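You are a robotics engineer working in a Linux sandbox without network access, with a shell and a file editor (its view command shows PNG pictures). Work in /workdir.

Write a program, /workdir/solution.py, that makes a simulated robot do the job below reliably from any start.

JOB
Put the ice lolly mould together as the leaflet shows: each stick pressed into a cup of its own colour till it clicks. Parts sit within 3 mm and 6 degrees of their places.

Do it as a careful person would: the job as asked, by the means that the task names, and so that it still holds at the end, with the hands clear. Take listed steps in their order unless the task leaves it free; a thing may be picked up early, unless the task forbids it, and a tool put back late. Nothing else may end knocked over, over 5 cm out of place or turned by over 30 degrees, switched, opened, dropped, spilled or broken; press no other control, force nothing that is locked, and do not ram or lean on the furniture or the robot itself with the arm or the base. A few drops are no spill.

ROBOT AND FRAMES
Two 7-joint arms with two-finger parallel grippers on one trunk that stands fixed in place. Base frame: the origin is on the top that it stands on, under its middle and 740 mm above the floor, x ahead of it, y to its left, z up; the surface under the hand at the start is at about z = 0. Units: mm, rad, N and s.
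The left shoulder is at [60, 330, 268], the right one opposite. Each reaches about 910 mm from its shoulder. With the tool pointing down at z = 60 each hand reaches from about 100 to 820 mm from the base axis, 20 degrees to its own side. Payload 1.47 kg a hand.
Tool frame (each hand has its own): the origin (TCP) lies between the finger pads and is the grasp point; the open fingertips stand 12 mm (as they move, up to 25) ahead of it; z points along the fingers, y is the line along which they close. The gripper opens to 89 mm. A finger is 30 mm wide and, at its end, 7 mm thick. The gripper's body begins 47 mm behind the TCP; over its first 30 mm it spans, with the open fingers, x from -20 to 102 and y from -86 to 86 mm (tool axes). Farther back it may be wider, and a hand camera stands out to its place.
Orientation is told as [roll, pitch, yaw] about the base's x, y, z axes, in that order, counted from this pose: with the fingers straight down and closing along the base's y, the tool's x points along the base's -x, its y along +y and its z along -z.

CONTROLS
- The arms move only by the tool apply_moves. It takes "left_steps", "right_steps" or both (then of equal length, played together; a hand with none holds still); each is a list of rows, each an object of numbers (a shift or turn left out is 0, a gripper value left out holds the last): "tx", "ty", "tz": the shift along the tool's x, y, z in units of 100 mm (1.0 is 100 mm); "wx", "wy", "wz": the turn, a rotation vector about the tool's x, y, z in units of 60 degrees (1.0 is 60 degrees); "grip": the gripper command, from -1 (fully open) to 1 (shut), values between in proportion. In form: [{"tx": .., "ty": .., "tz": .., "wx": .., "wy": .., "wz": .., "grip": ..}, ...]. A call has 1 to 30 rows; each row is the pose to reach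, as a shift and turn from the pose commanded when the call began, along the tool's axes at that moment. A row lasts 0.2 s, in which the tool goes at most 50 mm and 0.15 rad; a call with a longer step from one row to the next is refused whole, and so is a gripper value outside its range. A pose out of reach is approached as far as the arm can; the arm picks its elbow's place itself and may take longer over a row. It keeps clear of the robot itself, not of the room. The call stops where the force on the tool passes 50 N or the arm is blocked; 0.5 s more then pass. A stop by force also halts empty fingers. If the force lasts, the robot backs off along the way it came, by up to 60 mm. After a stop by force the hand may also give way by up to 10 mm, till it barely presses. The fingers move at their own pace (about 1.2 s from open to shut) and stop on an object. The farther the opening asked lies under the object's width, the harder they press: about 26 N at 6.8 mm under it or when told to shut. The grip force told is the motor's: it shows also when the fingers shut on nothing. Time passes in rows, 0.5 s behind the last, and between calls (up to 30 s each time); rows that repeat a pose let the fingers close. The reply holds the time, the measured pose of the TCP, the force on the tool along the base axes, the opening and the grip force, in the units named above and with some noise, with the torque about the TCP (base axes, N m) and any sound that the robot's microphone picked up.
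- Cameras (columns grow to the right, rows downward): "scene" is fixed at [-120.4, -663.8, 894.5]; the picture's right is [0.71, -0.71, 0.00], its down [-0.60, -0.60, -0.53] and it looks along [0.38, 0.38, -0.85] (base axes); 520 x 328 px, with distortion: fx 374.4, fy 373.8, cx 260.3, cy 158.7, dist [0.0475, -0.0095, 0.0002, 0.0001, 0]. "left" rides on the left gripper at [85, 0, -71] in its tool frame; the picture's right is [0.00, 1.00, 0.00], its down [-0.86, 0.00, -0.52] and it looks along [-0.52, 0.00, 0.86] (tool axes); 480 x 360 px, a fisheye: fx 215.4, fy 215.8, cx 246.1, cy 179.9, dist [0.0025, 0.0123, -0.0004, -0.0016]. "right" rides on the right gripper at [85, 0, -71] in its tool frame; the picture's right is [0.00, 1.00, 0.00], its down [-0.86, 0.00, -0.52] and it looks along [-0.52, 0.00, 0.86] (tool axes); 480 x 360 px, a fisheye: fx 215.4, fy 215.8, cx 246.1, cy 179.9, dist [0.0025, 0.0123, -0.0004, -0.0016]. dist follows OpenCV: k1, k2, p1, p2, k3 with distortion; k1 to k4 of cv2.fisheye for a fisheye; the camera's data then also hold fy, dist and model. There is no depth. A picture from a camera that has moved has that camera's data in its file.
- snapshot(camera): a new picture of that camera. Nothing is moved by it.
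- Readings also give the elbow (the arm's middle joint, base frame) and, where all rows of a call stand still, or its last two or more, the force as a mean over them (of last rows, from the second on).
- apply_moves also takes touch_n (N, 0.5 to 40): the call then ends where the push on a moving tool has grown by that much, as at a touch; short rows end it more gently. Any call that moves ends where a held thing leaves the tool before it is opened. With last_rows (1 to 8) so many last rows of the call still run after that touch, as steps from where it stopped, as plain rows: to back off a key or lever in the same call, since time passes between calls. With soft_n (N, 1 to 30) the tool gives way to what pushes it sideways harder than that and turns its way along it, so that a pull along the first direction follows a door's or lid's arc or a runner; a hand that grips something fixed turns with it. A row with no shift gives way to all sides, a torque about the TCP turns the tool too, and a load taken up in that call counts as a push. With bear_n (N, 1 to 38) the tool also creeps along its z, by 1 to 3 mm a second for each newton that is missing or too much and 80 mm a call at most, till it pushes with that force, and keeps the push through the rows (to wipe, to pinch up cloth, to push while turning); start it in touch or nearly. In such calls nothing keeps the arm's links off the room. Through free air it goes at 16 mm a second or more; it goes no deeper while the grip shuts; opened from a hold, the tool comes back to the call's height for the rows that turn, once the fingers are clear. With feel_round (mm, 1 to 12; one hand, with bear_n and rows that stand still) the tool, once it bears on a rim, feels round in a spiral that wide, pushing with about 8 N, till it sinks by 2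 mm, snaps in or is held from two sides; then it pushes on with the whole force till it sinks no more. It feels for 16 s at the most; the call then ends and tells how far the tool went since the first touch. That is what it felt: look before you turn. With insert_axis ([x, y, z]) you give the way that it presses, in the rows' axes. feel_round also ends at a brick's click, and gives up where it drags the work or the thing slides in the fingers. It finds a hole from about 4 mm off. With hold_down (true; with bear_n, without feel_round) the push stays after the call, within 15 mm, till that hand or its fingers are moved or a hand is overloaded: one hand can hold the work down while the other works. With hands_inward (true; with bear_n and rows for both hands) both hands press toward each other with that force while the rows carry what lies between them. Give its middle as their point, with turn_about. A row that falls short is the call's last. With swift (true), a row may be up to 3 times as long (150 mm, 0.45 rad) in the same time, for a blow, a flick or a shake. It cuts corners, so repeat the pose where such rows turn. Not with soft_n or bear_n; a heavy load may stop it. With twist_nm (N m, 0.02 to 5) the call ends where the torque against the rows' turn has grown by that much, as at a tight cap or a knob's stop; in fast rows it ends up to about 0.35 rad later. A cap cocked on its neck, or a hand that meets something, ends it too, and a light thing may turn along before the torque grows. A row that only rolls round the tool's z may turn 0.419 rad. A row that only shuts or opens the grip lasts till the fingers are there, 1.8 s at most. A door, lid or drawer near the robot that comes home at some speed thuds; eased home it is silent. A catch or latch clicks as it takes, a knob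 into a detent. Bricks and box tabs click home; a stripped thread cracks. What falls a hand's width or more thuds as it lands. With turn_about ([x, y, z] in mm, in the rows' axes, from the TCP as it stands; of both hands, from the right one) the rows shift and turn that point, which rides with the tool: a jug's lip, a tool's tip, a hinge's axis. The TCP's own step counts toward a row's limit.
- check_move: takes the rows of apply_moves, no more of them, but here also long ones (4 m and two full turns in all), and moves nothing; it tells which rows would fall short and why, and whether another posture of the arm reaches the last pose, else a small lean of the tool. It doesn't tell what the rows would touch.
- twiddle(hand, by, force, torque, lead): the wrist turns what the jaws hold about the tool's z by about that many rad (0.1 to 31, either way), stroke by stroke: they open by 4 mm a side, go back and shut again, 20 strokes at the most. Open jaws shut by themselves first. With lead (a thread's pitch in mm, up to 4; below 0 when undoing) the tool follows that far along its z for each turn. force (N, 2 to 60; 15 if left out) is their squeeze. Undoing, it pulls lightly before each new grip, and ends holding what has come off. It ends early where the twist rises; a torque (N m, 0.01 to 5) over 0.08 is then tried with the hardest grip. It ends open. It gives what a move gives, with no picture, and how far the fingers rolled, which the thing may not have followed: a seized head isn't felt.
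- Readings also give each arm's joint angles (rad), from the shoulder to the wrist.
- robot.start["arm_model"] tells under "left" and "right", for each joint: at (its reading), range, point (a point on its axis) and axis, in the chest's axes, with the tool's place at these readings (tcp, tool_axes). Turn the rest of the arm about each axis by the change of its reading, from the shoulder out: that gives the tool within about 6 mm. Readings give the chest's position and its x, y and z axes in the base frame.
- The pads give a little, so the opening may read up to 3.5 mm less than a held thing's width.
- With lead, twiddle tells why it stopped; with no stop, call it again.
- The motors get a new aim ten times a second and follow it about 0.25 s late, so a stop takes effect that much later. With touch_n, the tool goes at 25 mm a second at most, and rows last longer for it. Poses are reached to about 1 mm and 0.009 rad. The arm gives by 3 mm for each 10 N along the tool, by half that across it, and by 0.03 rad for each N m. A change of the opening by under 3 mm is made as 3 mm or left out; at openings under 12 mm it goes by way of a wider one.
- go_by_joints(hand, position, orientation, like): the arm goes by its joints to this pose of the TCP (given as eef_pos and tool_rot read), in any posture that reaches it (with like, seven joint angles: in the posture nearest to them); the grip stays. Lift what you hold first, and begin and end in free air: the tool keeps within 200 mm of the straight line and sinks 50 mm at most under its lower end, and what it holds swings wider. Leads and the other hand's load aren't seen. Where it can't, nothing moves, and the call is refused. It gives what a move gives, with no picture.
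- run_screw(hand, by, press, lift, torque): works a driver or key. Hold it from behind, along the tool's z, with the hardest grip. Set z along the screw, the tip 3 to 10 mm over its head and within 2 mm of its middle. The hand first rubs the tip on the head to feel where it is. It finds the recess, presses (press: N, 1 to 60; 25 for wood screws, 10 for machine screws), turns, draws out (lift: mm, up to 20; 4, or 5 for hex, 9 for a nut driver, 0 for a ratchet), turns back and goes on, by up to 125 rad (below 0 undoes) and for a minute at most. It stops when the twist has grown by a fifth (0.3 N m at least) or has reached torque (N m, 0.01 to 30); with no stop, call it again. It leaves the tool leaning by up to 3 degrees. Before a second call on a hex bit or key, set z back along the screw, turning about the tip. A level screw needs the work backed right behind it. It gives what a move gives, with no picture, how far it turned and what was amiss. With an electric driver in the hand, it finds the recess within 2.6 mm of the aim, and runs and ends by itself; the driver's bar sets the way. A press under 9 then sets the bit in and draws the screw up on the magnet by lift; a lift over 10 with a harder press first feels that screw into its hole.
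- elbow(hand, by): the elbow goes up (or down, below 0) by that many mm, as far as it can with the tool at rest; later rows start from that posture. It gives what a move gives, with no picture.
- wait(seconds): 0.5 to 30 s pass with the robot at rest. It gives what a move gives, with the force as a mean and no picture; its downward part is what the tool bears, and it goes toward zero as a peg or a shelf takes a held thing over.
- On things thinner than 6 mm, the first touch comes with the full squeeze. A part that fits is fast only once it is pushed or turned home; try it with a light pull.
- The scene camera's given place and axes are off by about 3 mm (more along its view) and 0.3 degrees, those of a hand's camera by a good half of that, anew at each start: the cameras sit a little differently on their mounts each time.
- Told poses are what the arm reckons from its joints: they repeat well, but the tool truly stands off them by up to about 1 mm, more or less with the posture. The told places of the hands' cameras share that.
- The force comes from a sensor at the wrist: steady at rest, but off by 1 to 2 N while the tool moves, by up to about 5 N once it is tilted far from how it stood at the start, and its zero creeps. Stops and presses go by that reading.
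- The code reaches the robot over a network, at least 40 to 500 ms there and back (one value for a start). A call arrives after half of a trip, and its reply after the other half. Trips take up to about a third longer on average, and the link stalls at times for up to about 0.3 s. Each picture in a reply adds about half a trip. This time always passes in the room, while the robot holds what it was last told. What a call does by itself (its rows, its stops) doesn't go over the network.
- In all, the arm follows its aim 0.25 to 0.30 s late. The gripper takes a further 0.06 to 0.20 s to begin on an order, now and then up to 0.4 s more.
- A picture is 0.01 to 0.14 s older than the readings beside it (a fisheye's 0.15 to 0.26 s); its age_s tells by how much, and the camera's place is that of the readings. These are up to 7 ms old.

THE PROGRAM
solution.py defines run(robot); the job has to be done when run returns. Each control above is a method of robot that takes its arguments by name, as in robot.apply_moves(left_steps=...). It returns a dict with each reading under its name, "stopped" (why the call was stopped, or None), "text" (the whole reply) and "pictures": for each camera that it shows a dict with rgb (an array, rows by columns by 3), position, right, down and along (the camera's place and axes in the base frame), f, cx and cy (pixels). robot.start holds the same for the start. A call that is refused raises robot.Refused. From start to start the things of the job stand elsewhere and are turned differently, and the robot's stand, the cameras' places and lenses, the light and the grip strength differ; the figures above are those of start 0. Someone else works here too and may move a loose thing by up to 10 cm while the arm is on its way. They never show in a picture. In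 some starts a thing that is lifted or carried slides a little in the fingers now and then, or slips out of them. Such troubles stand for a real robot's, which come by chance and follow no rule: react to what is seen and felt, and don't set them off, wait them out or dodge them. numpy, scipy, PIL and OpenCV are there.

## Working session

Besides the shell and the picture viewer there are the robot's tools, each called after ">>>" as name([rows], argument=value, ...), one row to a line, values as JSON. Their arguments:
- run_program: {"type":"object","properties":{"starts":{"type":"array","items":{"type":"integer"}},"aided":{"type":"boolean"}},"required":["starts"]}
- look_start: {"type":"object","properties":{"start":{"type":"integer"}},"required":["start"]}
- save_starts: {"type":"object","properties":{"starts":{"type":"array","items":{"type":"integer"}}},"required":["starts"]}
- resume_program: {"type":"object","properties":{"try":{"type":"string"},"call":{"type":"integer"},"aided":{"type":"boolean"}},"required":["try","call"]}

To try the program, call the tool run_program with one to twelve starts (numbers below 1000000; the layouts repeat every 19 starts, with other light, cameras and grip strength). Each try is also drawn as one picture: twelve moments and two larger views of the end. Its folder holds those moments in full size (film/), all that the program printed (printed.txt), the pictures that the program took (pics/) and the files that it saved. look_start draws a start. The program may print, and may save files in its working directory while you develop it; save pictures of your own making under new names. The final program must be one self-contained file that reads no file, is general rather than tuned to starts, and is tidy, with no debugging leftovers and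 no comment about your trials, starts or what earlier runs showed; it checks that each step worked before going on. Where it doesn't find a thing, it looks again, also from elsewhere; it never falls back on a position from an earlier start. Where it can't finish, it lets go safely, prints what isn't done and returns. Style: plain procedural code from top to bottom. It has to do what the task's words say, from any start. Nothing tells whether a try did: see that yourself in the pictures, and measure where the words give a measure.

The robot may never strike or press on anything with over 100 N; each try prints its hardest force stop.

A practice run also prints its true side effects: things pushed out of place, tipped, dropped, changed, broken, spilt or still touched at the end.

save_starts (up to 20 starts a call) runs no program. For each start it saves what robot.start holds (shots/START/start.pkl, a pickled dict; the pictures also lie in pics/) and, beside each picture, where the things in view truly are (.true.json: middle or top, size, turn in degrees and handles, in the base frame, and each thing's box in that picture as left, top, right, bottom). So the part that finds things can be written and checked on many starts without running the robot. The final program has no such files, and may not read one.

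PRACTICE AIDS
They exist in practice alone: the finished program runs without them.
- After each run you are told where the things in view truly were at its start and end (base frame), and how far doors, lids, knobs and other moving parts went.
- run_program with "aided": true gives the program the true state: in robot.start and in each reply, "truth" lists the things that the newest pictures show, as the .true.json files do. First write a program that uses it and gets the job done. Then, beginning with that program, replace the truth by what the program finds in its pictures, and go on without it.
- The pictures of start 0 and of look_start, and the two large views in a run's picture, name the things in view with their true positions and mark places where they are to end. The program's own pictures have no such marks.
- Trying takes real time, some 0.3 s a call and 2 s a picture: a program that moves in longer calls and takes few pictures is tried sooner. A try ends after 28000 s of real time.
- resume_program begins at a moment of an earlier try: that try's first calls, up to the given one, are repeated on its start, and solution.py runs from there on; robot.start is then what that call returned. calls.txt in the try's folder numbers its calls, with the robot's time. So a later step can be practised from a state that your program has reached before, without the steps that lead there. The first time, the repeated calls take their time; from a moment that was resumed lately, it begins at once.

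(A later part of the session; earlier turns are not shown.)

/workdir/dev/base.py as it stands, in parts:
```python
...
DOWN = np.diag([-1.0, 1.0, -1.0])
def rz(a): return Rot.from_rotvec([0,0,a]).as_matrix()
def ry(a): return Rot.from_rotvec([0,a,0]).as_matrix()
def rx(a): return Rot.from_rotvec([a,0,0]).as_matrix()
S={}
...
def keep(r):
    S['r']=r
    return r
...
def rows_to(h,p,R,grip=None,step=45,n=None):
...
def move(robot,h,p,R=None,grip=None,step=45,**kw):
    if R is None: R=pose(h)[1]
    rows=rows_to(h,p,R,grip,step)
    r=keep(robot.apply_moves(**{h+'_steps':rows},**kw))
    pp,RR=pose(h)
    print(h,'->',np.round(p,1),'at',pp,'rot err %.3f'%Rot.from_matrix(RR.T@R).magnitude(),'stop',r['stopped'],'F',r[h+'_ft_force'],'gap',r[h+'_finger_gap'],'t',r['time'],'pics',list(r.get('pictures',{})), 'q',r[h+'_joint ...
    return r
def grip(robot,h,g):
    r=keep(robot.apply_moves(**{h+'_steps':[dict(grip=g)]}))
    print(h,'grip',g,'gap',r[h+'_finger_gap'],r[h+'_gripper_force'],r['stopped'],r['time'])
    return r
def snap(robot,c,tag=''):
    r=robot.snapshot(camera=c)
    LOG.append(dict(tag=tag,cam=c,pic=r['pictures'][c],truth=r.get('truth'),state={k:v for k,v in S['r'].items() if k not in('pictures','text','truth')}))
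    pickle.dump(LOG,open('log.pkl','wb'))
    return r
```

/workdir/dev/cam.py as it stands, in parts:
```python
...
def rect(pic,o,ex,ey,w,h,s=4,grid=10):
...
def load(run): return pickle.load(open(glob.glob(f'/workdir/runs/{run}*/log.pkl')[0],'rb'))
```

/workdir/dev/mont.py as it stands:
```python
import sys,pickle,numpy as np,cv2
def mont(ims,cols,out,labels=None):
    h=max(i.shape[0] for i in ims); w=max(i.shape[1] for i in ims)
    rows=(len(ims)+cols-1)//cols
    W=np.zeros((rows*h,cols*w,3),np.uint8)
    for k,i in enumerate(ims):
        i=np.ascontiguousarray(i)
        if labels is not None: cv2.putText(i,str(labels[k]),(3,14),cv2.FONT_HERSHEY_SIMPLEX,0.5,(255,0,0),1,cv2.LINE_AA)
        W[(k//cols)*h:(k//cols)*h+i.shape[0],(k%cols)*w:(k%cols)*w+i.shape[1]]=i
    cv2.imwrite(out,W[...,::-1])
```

```bash
cd /workdir; cut -c1-260 runs/005_start0/printed.txt | sed 's/ pics \[\]//' | grep -v "^chest\|^left_\|^right_"; python3 - <<'E'
import sys; sys.path.insert(0,'dev')
from mont import *; from cam import *
L=load('005')
ims=[l['pic']['rgb'][::-1,::-1] for l in L]
mont(ims,4,'v/m.png',[f"{i} {l['tag']}" for i,l in enumerate(L)])
E
```

```text
left -> [250 111 160] at [249.6 111.6 159.6] rot err 0.003 stop None F [-0.1, 0.1, 0.3] gap 50.0 t 3.1 q [0.695, -0.559, 0.161, 2.749, 0.105, 0.949, -0.817]
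left -> [250 111  93] at [250.3 111.   93.4] rot err 0.004 stop None F [-0.3, 0.2, 0.3] gap 50.0 t 4.4 q [0.691, -0.382, 0.182, 2.843, 0.108, 0.682, -0.813]
left -> [250 111  93] at [250.2 111.   92.7] rot err 0.007 stop None F [-0.1, 0.0, -0.2] gap 50.0 t 5.5 q [0.695, -0.389, 0.182, 2.855, 0.112, 0.667, -0.813]
left grip 1 gap 24.0 26.0 None 7.7
left -> [250 111 220] at [249.5 110.  219.8] rot err 0.004 stop None F [-0.2, -0.2, -0.3] gap 24.0 t 9.6 q [0.695, -0.634, 0.145, 2.616, 0.093, 1.157, -0.817]
[[-2.22044605e-16 -1.00000000e+00  0.00000000e+00]
 [-2.22044605e-16  4.93038066e-32 -1.00000000e+00]
 [ 1.00000000e+00 -2.22044605e-16 -2.22044605e-16]]
right -> [ 360 -400  280] at [ 359.7 -400.2  280.2] rot err 0.003 stop None F [0.1, -0.1, 0.0] gap 88.8 t 11.6 q [-0.883, -0.688, 0.501, 2.407, 0.312, 1.37, 2.595]
left -> [300   0 200] at [300.5  -0.  200.8] rot err 0.006 stop None F [-0.6, -0.6, -0.2] gap 24.0 t 14.9 q [1.883, -1.649, -1.587, 2.876, 0.984, -0.084, -2.615]
right -> [370 -60 270] at [369.3 -60.6 271.7] rot err 0.004 stop None F [0.2, -0.1, 0.2] gap 88.8 t 18.1 q [-0.991, -1.131, 1.084, 2.065, 0.949, 1.742, 3.061]
right -> [370 -60 330] at [369.9 -58.4 328.9] rot err 0.003 stop None F [0.2, 0.1, -0.1] gap 88.8 t 20.7 q [-1.068, -1.105, 1.002, 1.904, 0.915, 1.883, 3.065]
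left -> [300   0 200] at [ 2.999e+02 -2.000e-01  1.992e+02] rot err 0.005 stop None F [-0.3, -1.0, -0.1] gap 24.0 t 23.9 q [1.909, -1.466, -1.546, 2.787, 1.497, 0.094, -1.457]
right -> [370 -60 270] at [370.  -61.4 269.7] rot err 0.006 stop None F [0.4, -0.3, 0.1] gap 88.8 t 25.7 q [-1.019, -1.162, 1.082, 2.056, 0.969, 1.773, 3.044]
right -> [ 330 -450  280] at [ 330.3 -449.2  279.8] rot err 0.004 stop None F [0.2, -0.1, -0.1] gap 88.8 t 29.1 q [-1.3, -0.838, 0.632, 2.426, 0.461, 1.461, 2.239]
left -> [300   0 200] at [2.996e+02 2.000e-01 2.003e+02] rot err 0.007 stop None F [-0.6, 0.0, 0.3] gap 24.0 t 32.3 q [1.885, -1.655, -1.578, 2.873, 1.033, -0.096, -2.648]
left -> [300 -50 200] at [300.7 -50.1 200.2] rot err 0.005 stop None F [-0.3, 0.4, -0.2] gap 24.0 t 35.6 q [1.108, -0.037, -0.099, 2.168, -0.005, 1.009, -0.572]
left -> [ 299.8 -141.9  160. ] at [ 299.1 -142.4  159.5] rot err 0.008 stop None F [-0.4, 0.0, 0.0] gap 24.0 t 37.1 q [1.145, 0.264, -0.045, 1.911, 0.014, 0.963, -0.387]
left -> [ 299.8 -141.9  160. ] at [ 299.7 -141.2  160.7] rot err 0.007 stop None F [0.0, 0.1, 0.0] gap 24.0 t 38.1 q [1.141, 0.265, -0.045, 1.904, 0.017, 0.977, -0.384]
left -> [ 299.8 -141.9  110. ] at [ 299.9 -141.9  109.4] rot err 0.001 stop None F [-0.3, 0.1, 0.1] gap 24.0 t 40.7 q [1.134, 0.339, -0.035, 1.963, 0.016, 0.841, -0.382]
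left -> [ 299.8 -141.9   80. ] at [ 299.8 -142.3   92.6] rot err 0.001 stop stopped in row 8 (left hand): the force on the tool changed by as much as was asked; the commanded pose now lies on the row's line, as far along as the tool got F [-0.3, -0.1, 0.6] gap
time: 43.0
left joints allow a turn about the tool's z of: [3.316, -4.014]
stopped in row 8 (left hand): the force on the tool changed by as much as was asked; the commanded pose now lies on the row's line, as far along as the tool got
left grip -0.12485939257592804 gap 50.0 0.0 None 45.1
left -> [ 299.8 -141.9  160. ] at [ 300.3 -141.4  160.7] rot err 0.003 stop None F [-0.5, 0.2, 0.0] gap 50.0 t 46.5 q [1.121, 0.262, -0.023, 1.909, 0.005, 0.967, -0.375]
[{'name': 'orange lolly cup', 'centre': [435.0, 134.0, 14.0], 'size': [50.0, 32.0, 75.0], 'yaw': 88.0, 'tilt': 82, 'foot_top_z': [-7.0, 35.0]}, {'name': 'orange lolly cup', 'centre': [300.0, -142.0, 46.0], 'size': [50.0, 32.0, 75.0], 'yaw': -84.0, 'tilt': 0, '
left -> [300 100 280] at [299.7  99.7 279.7] rot err 0.006 stop None F [-0.2, 0.0, -0.2] gap 88.8 t 50.3 q [1.054, -0.518, -0.239, 2.361, -0.119, 1.285, -2.264]
right -> [ 242 -333  160] at [ 241.7 -333.5  159.9] rot err 0.004 stop None F [0.7, 0.0, 0.1] gap 39.6 t 53.6 q [-0.492, -1.236, 0.459, 3.0, 0.438, 1.361, 1.143]
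right -> [ 242 -333   97] at [ 241.4 -332.1   97.2] rot err 0.004 stop None F [0.1, 0.0, -0.1] gap 39.6 t 55.1 q [-0.297, -1.075, 0.424, 3.156, 0.429, 1.065, 1.262]
right -> [ 242 -333   97] at [ 242.5 -333.    97.1] rot err 0.003 stop None F [0.2, 0.1, 0.2] gap 39.6 t 56.2 q [-0.304, -1.07, 0.426, 3.154, 0.429, 1.058, 1.265]
right grip 1 gap 8.0 26.3 None 58.5
right -> [ 242 -333  220] at [ 241.4 -333.6  219.8] rot err 0.003 stop None F [0.4, 0.3, -0.1] gap 8.0 t 60.5 q [-0.405, -1.189, 0.276, 2.843, 0.257, 1.477, 1.25]
right -> [ 300 -200  200] at [ 300.4 -199.7  200.6] rot err 0.003 stop None F [0.4, -1.0, -0.3] gap 8.0 t 64.3 q [-0.138, -0.017, -0.358, 2.782, 1.101, 1.745, 0.337]
left -> [ 370 -145  270] at [ 369.5 -145.2  269.8] rot err 0.004 stop None F [0.0, 0.2, 0.0] gap 88.8 t 67.2 q [1.11, 0.314, -0.141, 1.522, 0.049, 1.307, -2.178]
left -> [ 370 -145  330] at [ 370.4 -145.8  328.2] rot err 0.009 stop None F [0.0, -0.1, -0.1] gap 88.8 t 69.7 q [1.094, 0.333, -0.127, 1.328, 0.035, 1.485, -2.178]
right -> [ 300 -200  200] at [ 300.4 -200.4  200.4] rot err 0.003 stop None F [0.6, -0.4, -0.4] gap 8.0 t 73.0 q [-0.141, -0.019, -0.358, 2.786, 1.101, 1.744, -1.236]
left -> [ 370 -145  270] at [ 369.6 -144.2  271.1] rot err 0.004 stop None F [-0.2, 0.1, 0.7] gap 88.8 t 74.3 q [1.134, 0.312, -0.173, 1.524, 0.058, 1.309, -2.185]
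left -> [300 100 280] at [299.6  99.7 279.7] rot err 0.004 stop None F [0.1, 0.0, 0.0] gap 88.8 t 77.0 q [1.063, -0.517, -0.241, 2.36, -0.127, 1.288, -2.253]
right -> [ 300 -200  200] at [ 299.8 -200.   199.5] rot err 0.007 stop None F [0.6, -0.7, -0.2] gap 8.0 t 80.3 q [-0.154, -0.017, -0.346, 2.787, 1.103, 1.742, 0.326]
right -> [ 299.8 -141.9  180. ] at [ 299.8 -141.9  180.5] rot err 0.004 stop None F [0.3, -0.2, 0.1] gap 8.0 t 83.6 q [-0.129, -0.703, 0.733, 2.642, 0.501, 1.115, 1.705]
right -> [ 299.8 -141.9  180. ] at [ 299.5 -142.1  179. ] rot err 0.006 stop None F [0.3, 0.1, 0.0] gap 8.0 t 84.7 q [-0.127, -0.702, 0.733, 2.646, 0.504, 1.11, 1.703]
right -> [ 299.8 -141.9  130. ] at [ 300.6 -141.2  132.3] rot err 0.006 stop None F [-0.4, -0.2, 5.1] gap 8.0 t 87.0 q [-0.148, -0.599, 0.827, 2.717, 0.539, 0.937, 1.717]
right -> [ 299.8 -141.9   95. ] at [ 299.7 -142.   120.9] rot err 0.005 stop stopped in row 6 (right hand): the force on the tool changed by as much as was asked; the commanded pose now lies on the row's line, as far along as the tool got F [0.3, 0.2, -0.2] ga
time: 89.0
right joints allow a turn about the tool's z of: [1.745, -6.109]
stopped in row 6 (right hand): the force on the tool changed by as much as was asked; the commanded pose now lies on the row's line, as far along as the tool got
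[300.1, -141.8, 120.8] [0.6, 0.4, 1.5] None [] ['left_mean force', 'right_mean force', "right joints allow a turn about the tool's z of"]
[300.2, -141.8, 120.8] [-0.1, 0.1, 3.3] None [] ['left_mean force', 'right_mean force', "right joints allow a turn about the tool's z of"]
[300.0, -141.7, 120.5] [-0.9, -0.7, 5.2] None [] ['left_mean force', 'right_mean force', "right joints allow a turn about the tool's z of"]
[300.2, -141.7, 119.4] [-0.2, 0.5, 4.9] None [] ['left_mean force', 'right_mean force', "right joints allow a turn about the tool's z of"]
[300.4, -141.6, 118.2] [-0.8, -0.2, 5.0] None [] ['left_mean force', 'right_mean force', "right joints allow a turn about the tool's z of", 'heard']
[300.4, -141.7, 118.0] [-1.0, 0.1, 7.1] None [] ['left_mean force', 'right_mean force', "right joints allow a turn about the tool's z of"]
[300.4, -141.7, 118.0] [-0.9, -0.1, 7.0] None [] ['left_mean force', 'right_mean force', "right joints allow a turn about the tool's z of"]
[300.6, -141.6, 118.0] [-2.0, -0.5, 9.9] None [] ['left_mean force', 'right_mean force', "right joints allow a turn about the tool's z of"]
[300.8, -141.5, 117.9] [-2.6, -1.1, 12.6] None [] ['left_mean force', 'right_mean force', "right joints allow a turn about the tool's z of"]
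[300.8, -141.6, 118.0] [-3.8, -1.7, 15.0] None [] ['left_mean force', 'right_mean force', "right joints allow a turn about the tool's z of"]
[301.2, -141.4, 117.9] [-4.8, -2.2, 17.6] None [] ['left_mean force', 'right_mean force', "right joints allow a turn about the tool's z of"]
[301.2, -141.4, 117.9] [-4.8, -1.5, 19.6] None [] ['left_mean force', 'right_mean force', "right joints allow a turn about the tool's z of"]
[301.3, -141.1, 117.9] [-5.5, -2.1, 21.8] None [] ['left_mean force', 'right_mean force', "right joints allow a turn about the tool's z of"]
[301.5, -141.0, 117.8] [-6.5, -2.7, 24.8] None [] ['left_mean force', 'right_mean force', "right joints allow a turn about the tool's z of"]
right grip 0.1001124859392577 gap 40.0 0.1 None 113.2
right -> [ 299.8 -141.9  180. ] at [ 297.7 -143.5  169.6] rot err 0.004 stop None F [0.5, 0.3, 0.2] gap 40.0 t 114.5 q [-0.12, -0.691, 0.742, 2.669, 0.51, 1.08, 1.714]
[{'name': 'orange lolly cup', 'centre': [435.0, 134.0, 14.0], 'size': [50.0, 32.0, 75.0], 'yaw': 88.0, 'tilt': 82, 'foot_top_z': [-7.0, 35.0]}, {'name': 'orange lolly cup', 'centre': [301.0, -142.0, 46.0], 'size': [50.0, 32.0, 75.0], 'yaw': -84.0, 'tilt': 0, '
```

View /workdir/v/m.png

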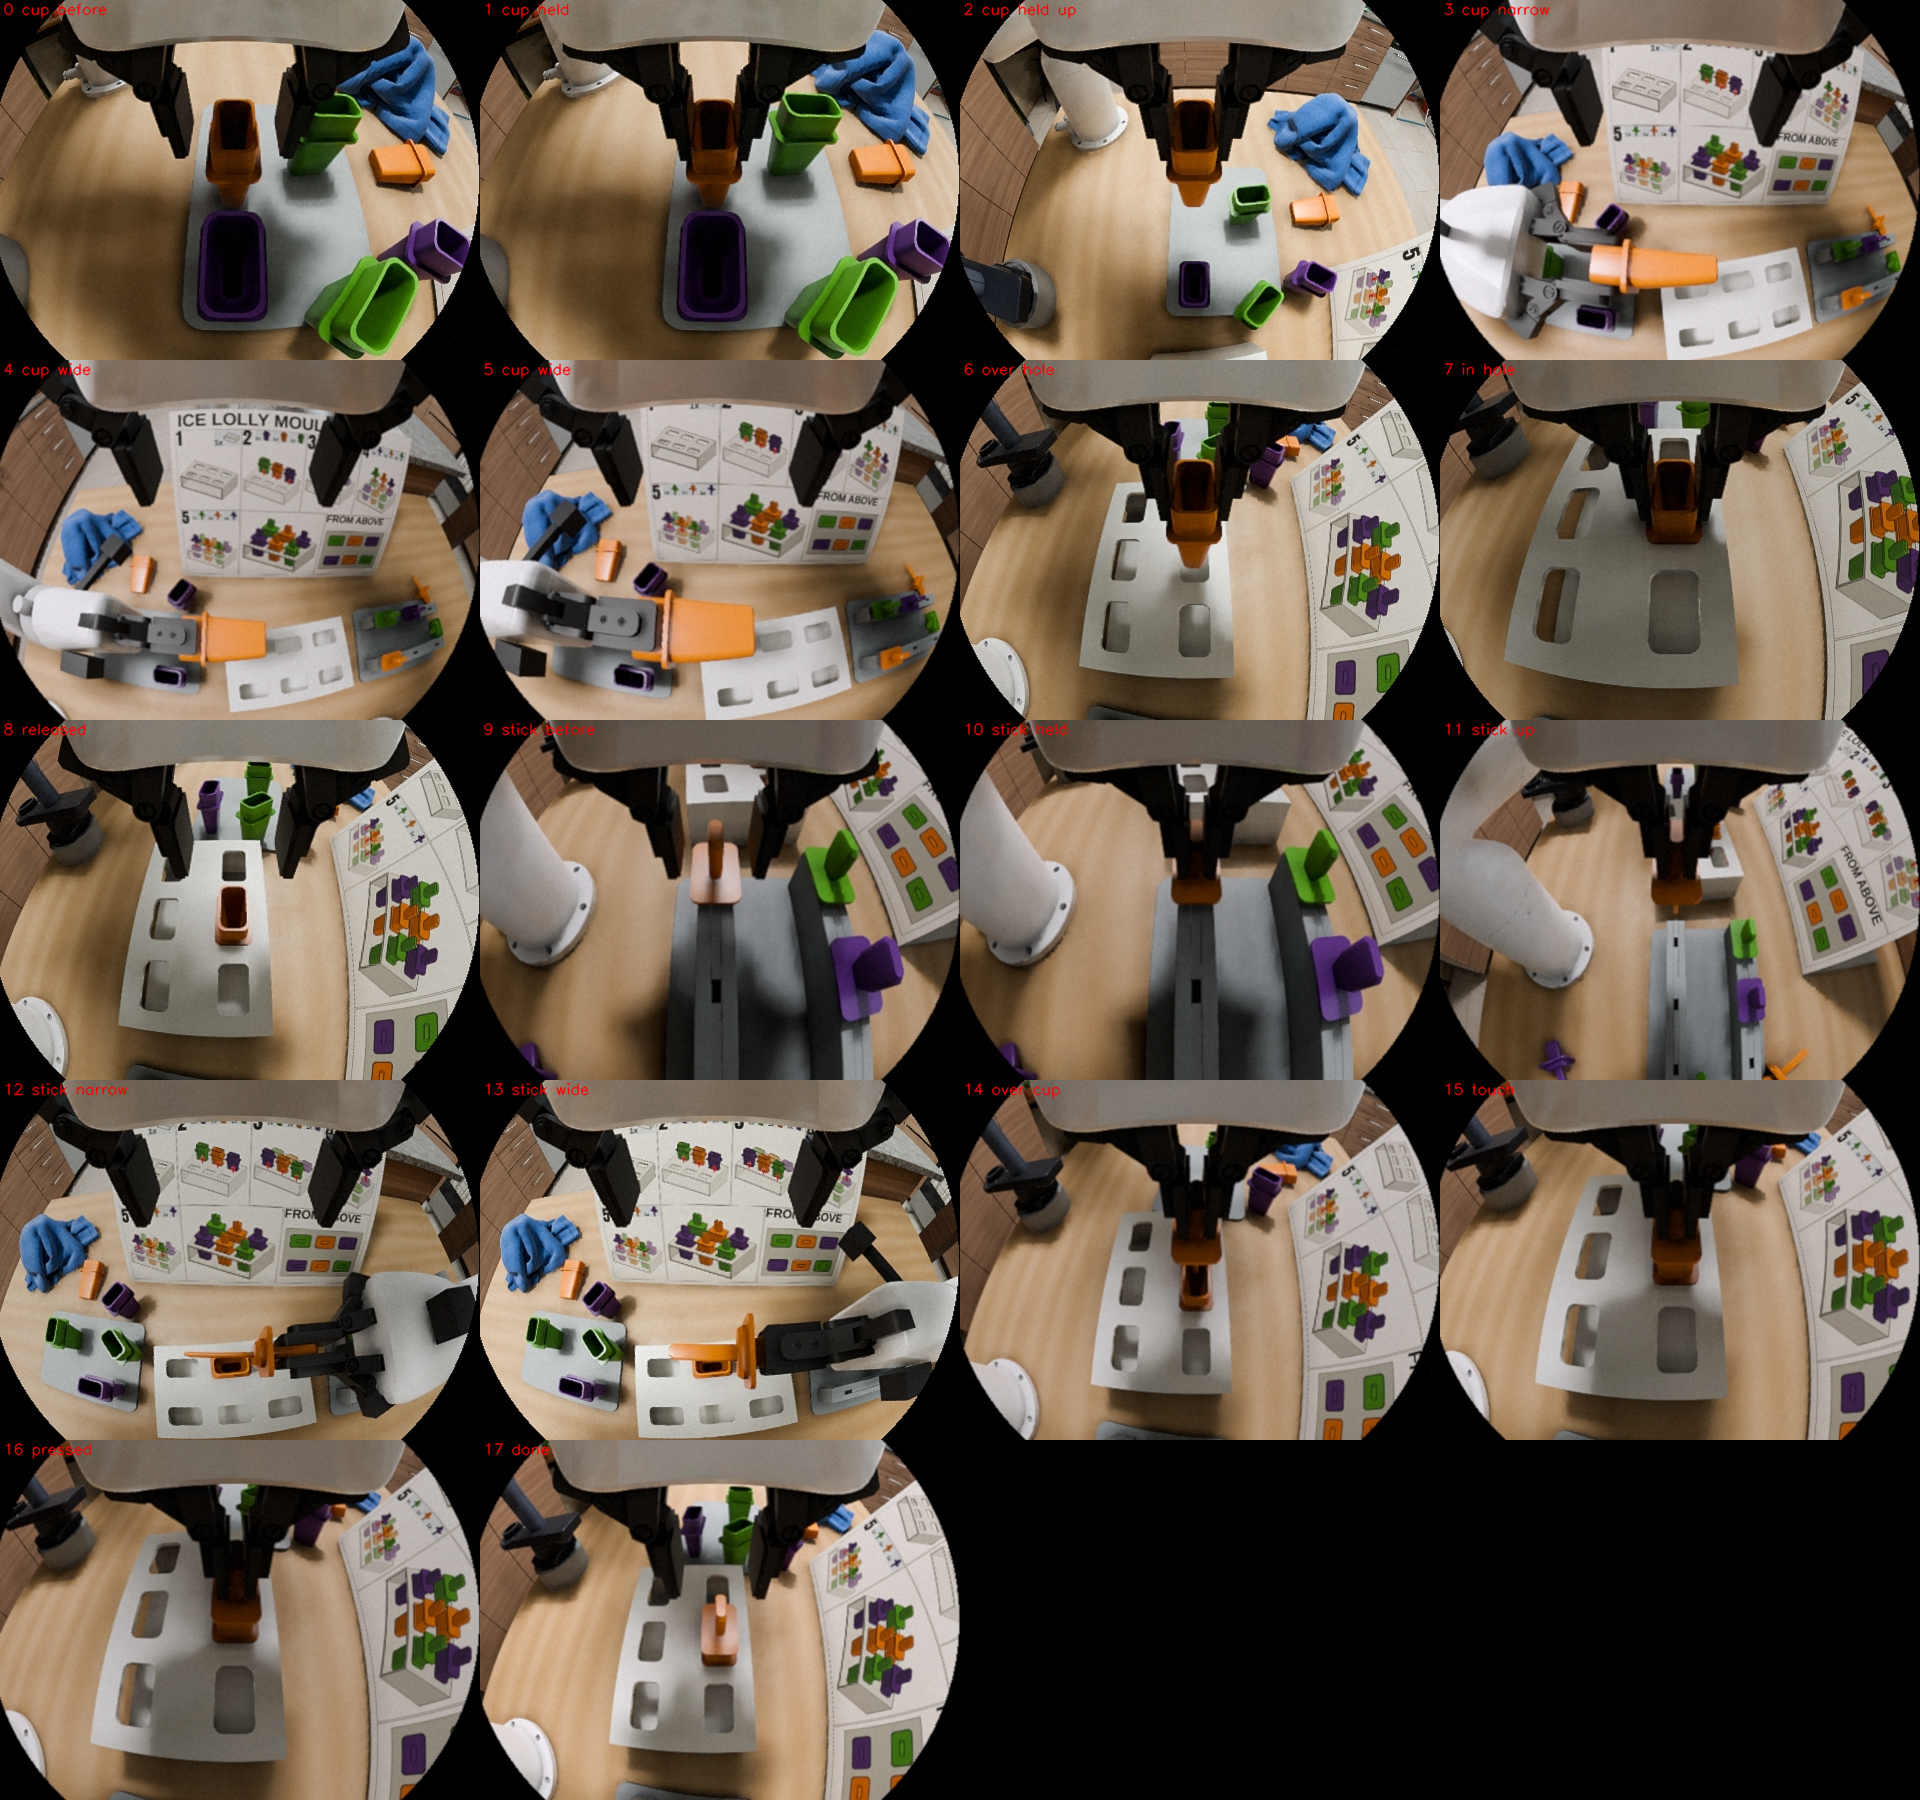

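```bash
cd /workdir; python3 - <<'E'
import sys; sys.path.insert(0,'dev')
from mont import *; from cam import *
L=load('005')
D=np.diag([-1.,1,-1])
def P(l,h): return np.array(l['state'][h+'_eef_pos']),Rot.from_euler('xyz',l['state'][h+'_tool_rot']).as_matrix()@D
ims=[]
for i,h,a,zc in [(3,'left',1,45),(5,'left',0,45),(12,'right',1,40),(13,'right',0,40)]:
    p,R=P(L[i],h)
    ims.append(rect(L[i]['pic'],p+R[:,2]*40,R[:,a],-R[:,2],60,110,8,5))
    print(R.T@(L[i]['pic']['position']-p))
mont(ims,4,'v/m.png')
E
```

```text
[141.76605433  13.64797489  61.1098079 ]
[-12.42121083 141.74412583  61.38449571]
[-139.60306934   14.67724622   54.38024895]
[ -16.28137254 -139.58713645   56.59035472]
```

View /workdir/v/m.png

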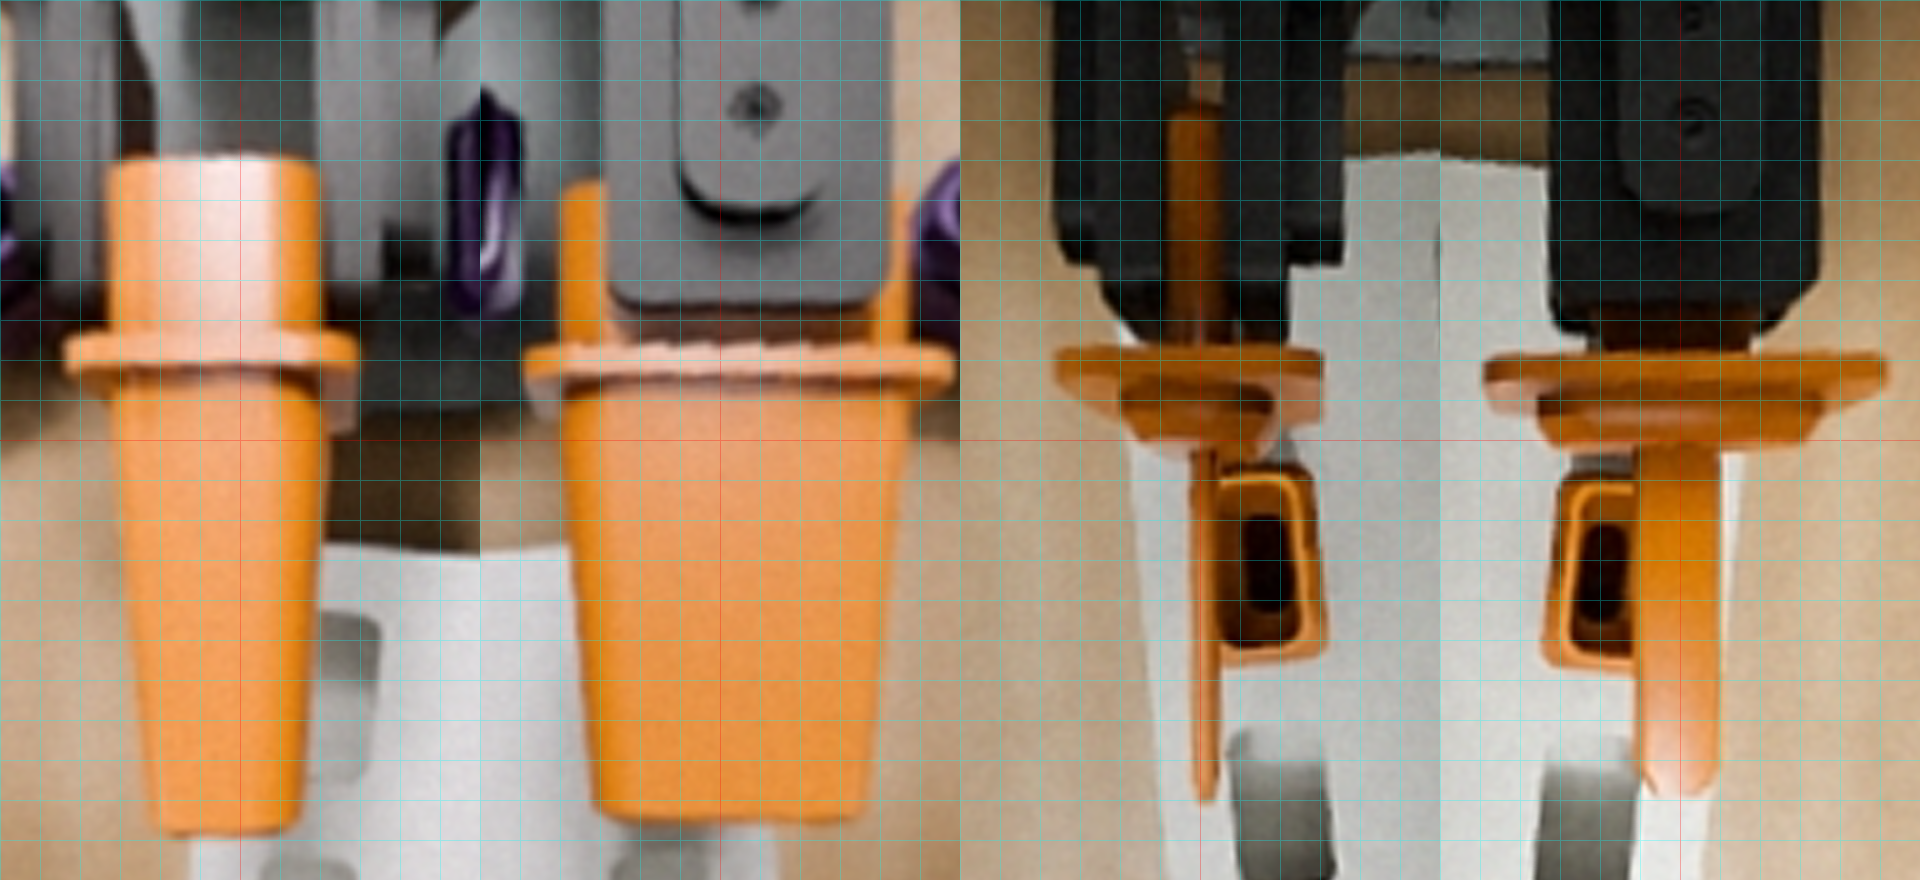

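```bash
cd /workdir; python3 - <<'E'
import sys; sys.path.insert(0,'dev')
from mont import *; from cam import *
L=load('004'); M=load('005')
R=rz(np.radians(-90))
ims=[rect(L[1]['pic'],[282,-405,56],R[:,0],R[:,1],240,170,3.5),rect(L[0]['pic'],[282,-405,8],R[:,0],R[:,1],240,170,3.5)]
# leaflet: triangulate
from scipy.optimize import minimize
R=rz(np.radians(-91)); c=np.array([533,-168,0.])
pa,pb=M[4]['pic'],M[12]['pic']
best=[]
for lean in range(10,45,1):
    for off in np.arange(-104,-88,1):
        up=R[:,1]*np.sin(np.radians(lean))+np.array([0,0,np.cos(np.radians(lean))])
        o=c+R[:,1]*off+up*70
        a=rect(pa,o,R[:,0],up,380,120,0.7,0).astype(float); b=rect(L[0]['pic'],o,R[:,0],up,380,120,0.7,0).astype(float); d=rect(pb,o,R[:,0],up,380,120,0.7,0).astype(float)
        f=lambda a:(a[...,1]-a[...,2])/(a.sum(-1)+30)
        best.append((np.corrcoef(f(a).ravel(),f(d).ravel())[0,1]+np.corrcoef(f(a).ravel(),f(b).ravel())[0,1],lean,off))
best.sort(reverse=True); print(best[:5])
_,lean,off=best[0]
up=R[:,1]*np.sin(np.radians(lean))+np.array([0,0,np.cos(np.radians(lean))])
o=c+R[:,1]*off+up*150
ims+= [rect(pa,o,R[:,0],up,440,320,1.9,50),rect(pb,c+R[:,1]*off+up*70+R[:,0]*140,R[:,0],up,160,120,5,10)]
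mont(ims,2,'v/m.png')
E
```

```text
[(np.float64(1.8400784967687307), 29, np.int64(-96)), (np.float64(1.8398792096723944), 30, np.int64(-98)), (np.float64(1.8371229352370921), 28, np.int64(-95)), (np.float64(1.8363071995931977), 29, np.int64(-97)), (np.float64(1.8362508244948266), 31, np.int64(-99))]
```

View /workdir/v/m.png

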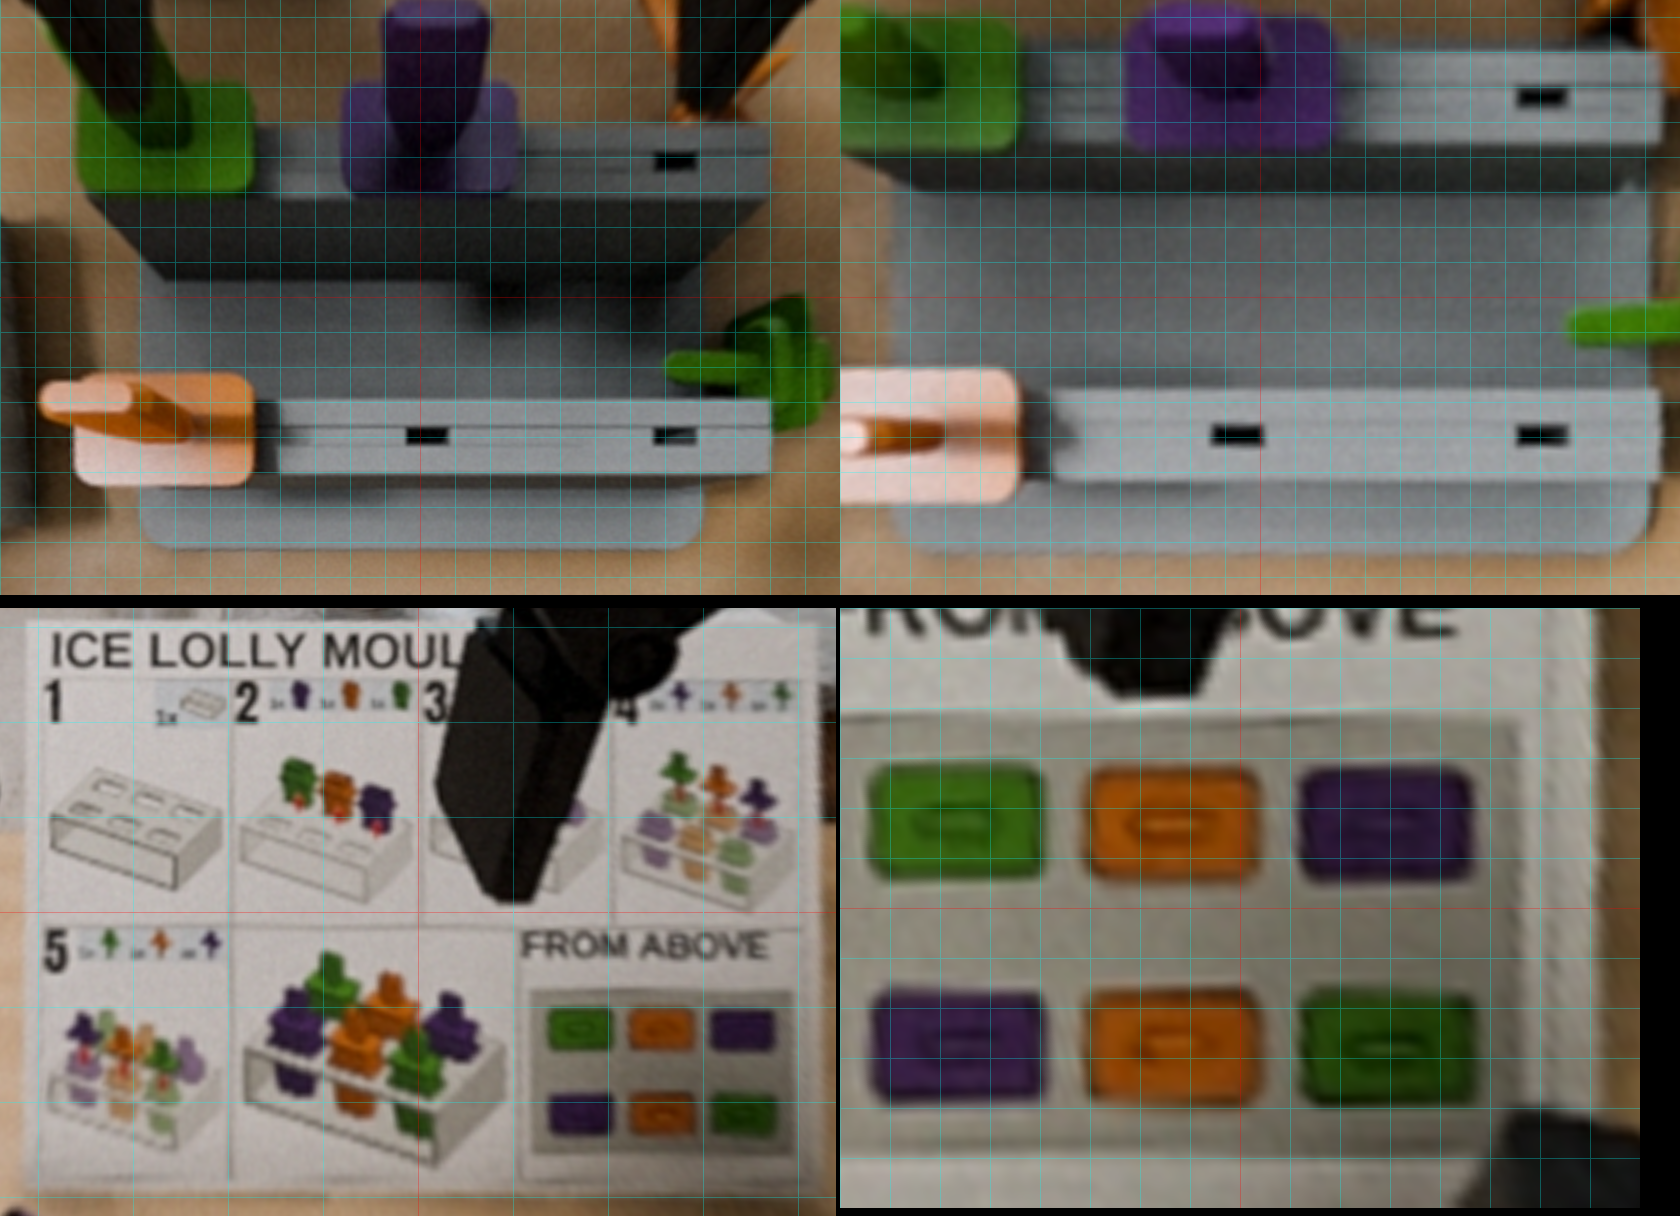

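```bash
cd /workdir; cat > dev/kin.py <<'E'
def skew(a): return np.array([[0,-a[2],a[1]],[a[2],0,-a[0]],[-a[1],a[0],0.0]])
def fk(h,q):
    m=S['model'][h]; R=np.eye(3); t=np.zeros(3); pts=[]; axes=[]
    for i in range(7):
        a=np.array(m['axis'][i]); a=a/np.linalg.norm(a); p=np.array(m['point'][i])
        pts.append(R@p+t); axes.append(R@a)
        K=skew(a); d=q[i]-m['at'][i]; Q=np.eye(3)+np.sin(d)*K+(1-np.cos(d))*K@K
        t=t+R@(p-Q@p); R=R@Q
    return R@m['tcp']+t+S['chest'],R@np.array(m['tool_axes']).T,np.array(pts)+S['chest'],np.array(axes)
def ik(h,p,R,q):
    rng=np.array(S['model'][h]['range']); q=np.array(q,float)
    for it in range(80):
        pp,RR,pts,ax=fk(h,q)
        e=np.r_[(p-pp)/300,Rot.from_matrix(R@RR.T).as_rotvec()]
        if np.abs(e).max()<1e-3: return q
        J=np.vstack([np.cross(ax,pp-pts).T/300,ax.T])
        d=J.T@np.linalg.solve(J@J.T+0.003*np.eye(6),e)
        q=np.clip(q+d*min(1,0.5/np.abs(d).max()),rng[:,0]+.05,rng[:,1]-.05)
def setup(robot):
    keep(robot.start); S['model']=robot.start['arm_model']; S['chest']=np.array(robot.start['chest position'])
def rpy(R): return [float(v) for v in Rot.from_matrix(R@DOWN).as_euler('xyz')]
def g(gap): return 1-2*gap/88.9
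def joints(robot,h,p,R,like=None):
    t=S['r']['time']
    try:
        kw={} if like is None else dict(like=[float(v) for v in like])
        r=keep(robot.go_by_joints(hand=h,position=[float(v) for v in p],orientation=rpy(R),**kw))
    except robot.Refused as e:
        print('refused',e); return
    print(h,'joints',np.round(p),'at',r[h+'_eef_pos'],'like',None if like is None else np.round(like,2),'q',r[h+'_joint angles'],'dt %.1f'%(r['time']-t),r['stopped'], 'fk err',np.round(fk(h,r[h+'_joint angles'])[0]-r[h+'_eef_pos'],1))
    return r
E
cat > dev/e3.py <<'E'
def run(robot):
    setup(robot)
    def chk(h,p,R,n=None):
        r=robot.check_move(**{h+'_steps':rows_to(h,np.array(p,float),R,n=n)}); print('CHECK',h,p,{k:v for k,v in r.items()})
    chk('right',[300,-500,100],DOWN)
    chk('right',[188,-397,40],DOWN,n=4)
    chk('right',[1000,-397,40],DOWN,n=4)
    chk('right',[385,-100,360],DOWN,n=4)
    chk('right',[330,-450,360],rz(-2.8)@DOWN,n=4)
    joints(robot,'left',[300,150,300],DOWN)
    # near-base postures
    rs=np.random.RandomState(0)
    for p,yaw in [([188,-397,150],0),([188,-397,150],1.57),([188,-397,150],-1.57),([120,-497,150],3.0)]:
        R=rz(yaw)@DOWN
        r=joints(robot,'right',p,R)
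        chk('right',[p[0],p[1],40],R)
    joints(robot,'right',[330,-450,250],DOWN,like=robot.start['right_joint angles'])
    # finger profile against the rail's top edge (rail at x 231..253, top 56), free stretch y -400..-500
    Rs=rz(np.radians(90))@DOWN
    move(robot,'right',[284,-450,170],Rs,grip=1); grip(robot,'right',1)
    move(robot,'right',[242,-450,110],Rs)
    r=move(robot,'right',[242,-450,70],Rs,step=2,touch_n=3)
    move(robot,'right',[242,-450,110],Rs)
    move(robot,'right',[284,-460,110],Rs)
    for depth in (4,9,14,22,30,38,44):
        z=56-depth+24.5
        move(robot,'right',[284,-460,z],Rs,step=10)
        print('depth',depth)
        r=move(robot,'right',[255,-460,z],Rs,step=1.5,touch_n=1.5)
        move(robot,'right',[284,-460,z],Rs,step=10)
    move(robot,'right',[284,-460,170],Rs)
    r=snap(robot,'right'); print([t for t in r['truth'] if 'board' in t['name']])
    # gripper seen from the side
    for gap in (0,50):
        move(robot,'right',[300,-200,220],rx(np.pi/2)@Rs,grip=g(gap))
        move(robot,'left',[370,-260,350],DOWN)
        snap(robot,'left','front')
    move(robot,'right',[300,-200,220],ry(-np.pi/2)@rx(np.pi/2)@Rs)
    snap(robot,'left','side')
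    move(robot,'left',[370,-260,420],DOWN)
    snap(robot,'left','side')
    snap(robot,'scene')
E
cat dev/base.py dev/kin.py dev/e3.py > solution.py
```

```text
(no output)
```

>>> run_program(starts=[0], aided=true)

```text
start 0: the program ran to its end; ended at 96 s after 55 calls; force stops 0; side effects: none; picture: runs/006_start0/film.png
truly, at the start (base frame, mm): lolly rack middle [268.0, -145.0, 30.0], turned -84.0 degrees; purple lolly cup middle [248.0, 39.0, 46.0], turned -91.0 degrees; orange lolly cup middle [435.0, 134.0, 14.0], turned 88.0 degrees; green lolly cup middle [316.0, 132.0, 46.0], turned -175.0 degrees; green lolly cup middle [314.0, 13.0, 46.0], turned 46.0 degrees; orange lolly cup middle [250.0, 111.0, 46.0], turned -91.0 degrees; purple lolly cup middle [386.0, 32.0, 38.0], turned 146.0 degrees; purple lolly stick middle [322.0, -405.0, 55.0], turned -90.0 degrees; orange lolly stick middle [242.0, -333.0, 55.0], turned -90.0 degrees; green lolly stick middle [274.0, -526.0, 18.0], turned 6.0 degrees; green lolly stick middle [322.0, -333.0, 55.0], turned -90.0 degrees; orange lolly stick middle [378.0, -508.0, 16.0], turned -56.0 degrees; purple lolly stick middle [93.0, -506.0, 18.0], turned 33.0 degrees; lolly mould leaflet middle [533.0, -168.0, 133.0], turned -91.0 degrees; lolly stick board middle [282.0, -405.0, 28.0], turned -90.0 degrees; lolly cup board middle [290.0, 110.0, 4.0], turned -91.0 degrees
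truly, at the end (base frame, mm): lolly rack middle [268.0, -145.0, 30.0], turned -84.0 degrees; purple lolly cup middle [248.0, 39.0, 46.0], turned -91.0 degrees; orange lolly cup middle [435.0, 134.0, 14.0], turned 88.0 degrees; green lolly cup middle [316.0, 132.0, 46.0], turned -175.0 degrees; green lolly cup middle [314.0, 13.0, 46.0], turned 46.0 degrees; orange lolly cup middle [250.0, 111.0, 46.0], turned -91.0 degrees; purple lolly cup middle [386.0, 32.0, 38.0], turned 146.0 degrees; orange lolly stick middle [239.0, -333.0, 55.0], turned -92.0 degrees; green lolly stick middle [274.0, -526.0, 18.0], turned 6.0 degrees; orange lolly stick middle [375.0, -509.0, 16.0], turned -53.0 degrees; purple lolly stick middle [93.0, -506.0, 18.0], turned 33.0 degrees; lolly mould leaflet middle [533.0, -168.0, 133.0], turned -91.0 degrees; lolly stick board middle [277.0, -406.0, 28.0], turned -91.0 degrees; lolly cup board middle [290.0, 110.0, 4.0], turned -91.0 degrees
s line, as far along as the tool got F [0.5, 0.1, 0.0] gap 0.0 t 69.3 pics [] q [-0.791, -0.393, 0.298, 3.049, 0.243, 0.482, 0.836]
right -> [ 284.  -460.    42.5] at [ 284.2 -460.    42. ] rot err 0.003 stop None F [0.4, 0.2, 0.1] gap 0.0 t 70.8 pics [] q [-0.798, -0.309, 0.339, 2.985, 0.227, 0.461, 0.895]
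right -> [ 284.  -460.    36.5] at [ 283.9 -460.2   36.9] rot err 0.002 stop None F [0.1, 0.2, 0.0] gap 0.0 t 71.9 pics [] q [-0.801, -0.283, 0.342, 2.986, 0.223, 0.433, 0.897]
depth 44
right -> [ 255.  -460.    36.5] at [ 263.9 -459.9   36.7] rot err 0.004 stop stopped in row 16 (right hand): the force on the tool changed by as much as was asked; the commanded pose now lies on the row's line, as far along as the tool got F [0.2, 0.3, 0.0] gap 0.0 t 75.8 pics [] q [-0.792, -0.353, 0.305, 3.044, 0.241, 0.447, 0.852]
right -> [ 284.  -460.    36.5] at [ 284.6 -460.4   36.3] rot err 0.004 stop None F [0.4, 0.0, 0.0] gap 0.0 t 77.3 pics [] q [-0.794, -0.278, 0.332, 2.986, 0.225, 0.428, 0.888]
right -> [ 284 -460  170] at [ 283.5 -459.5  170. ] rot err 0.006 stop None F [0.3, 0.2, 0.0] gap 0.0 t 78.9 pics [] q [-0.771, -0.737, 0.239, 2.817, 0.188, 1.051, 0.881]
[{'name': 'lolly stick board', 'centre': [277.0, -406.0, 28.0], 'size': [220.0, 150.0, 56.0], 'yaw': -91.0, 'tilt': 0, 'foot_top_z': [0.0, 56.0]}, {'name': 'lolly cup board', 'centre': [290.0, 110.0, 4.0], 'size': [220.0, 150.0, 8.0], 'yaw': -91.0, 'tilt': 0, 'foot_top_z': [0.0, 8.0]}]
right -> [ 300 -200  220] at [ 300.5 -199.9  220.5] rot err 0.007 stop None F [0.6, -0.5, -0.5] gap 0.0 t 82.7 pics [] q [-0.438, -0.108, -0.066, 2.794, 1.105, 1.775, 0.414]
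left -> [ 370 -260  350] at [ 364.9 -230.1  345.3] rot err 0.002 stop None F [0.2, 0.4, 0.1] gap 88.8 t 85.9 pics [] q [1.063, 0.841, 0.038, 0.452, -0.033, 1.848, -2.061]
right -> [ 300 -200  220] at [ 300.3 -199.2  219.4] rot err 0.000 stop None F [0.7, -0.2, -0.5] gap 50.4 t 88.0 pics [] q [-0.438, -0.101, -0.065, 2.796, 1.108, 1.775, 0.4]
left -> [ 370 -260  350] at [ 364.7 -231.   344.8] rot err 0.004 stop None F [-0.1, 0.2, 0.3] gap 88.8 t 89.0 pics [] q [1.068, 0.853, 0.023, 0.435, -0.019, 1.855, -2.063]
right -> [ 300 -200  220] at [ 299.7 -200.5  220.2] rot err 0.006 stop None F [0.7, -0.7, -0.4] gap 50.4 t 92.8 pics [] q [-0.396, -0.108, -0.115, 2.801, 1.105, 1.772, -1.169]
left -> [ 370 -260  420] at [ 364.5 -230.3  346.7] rot err 0.004 stop None F [0.1, 0.0, 0.2] gap 88.8 t 94.4 pics [] q [1.07, 0.86, 0.021, 0.414, -0.019, 1.866, -2.063]
```

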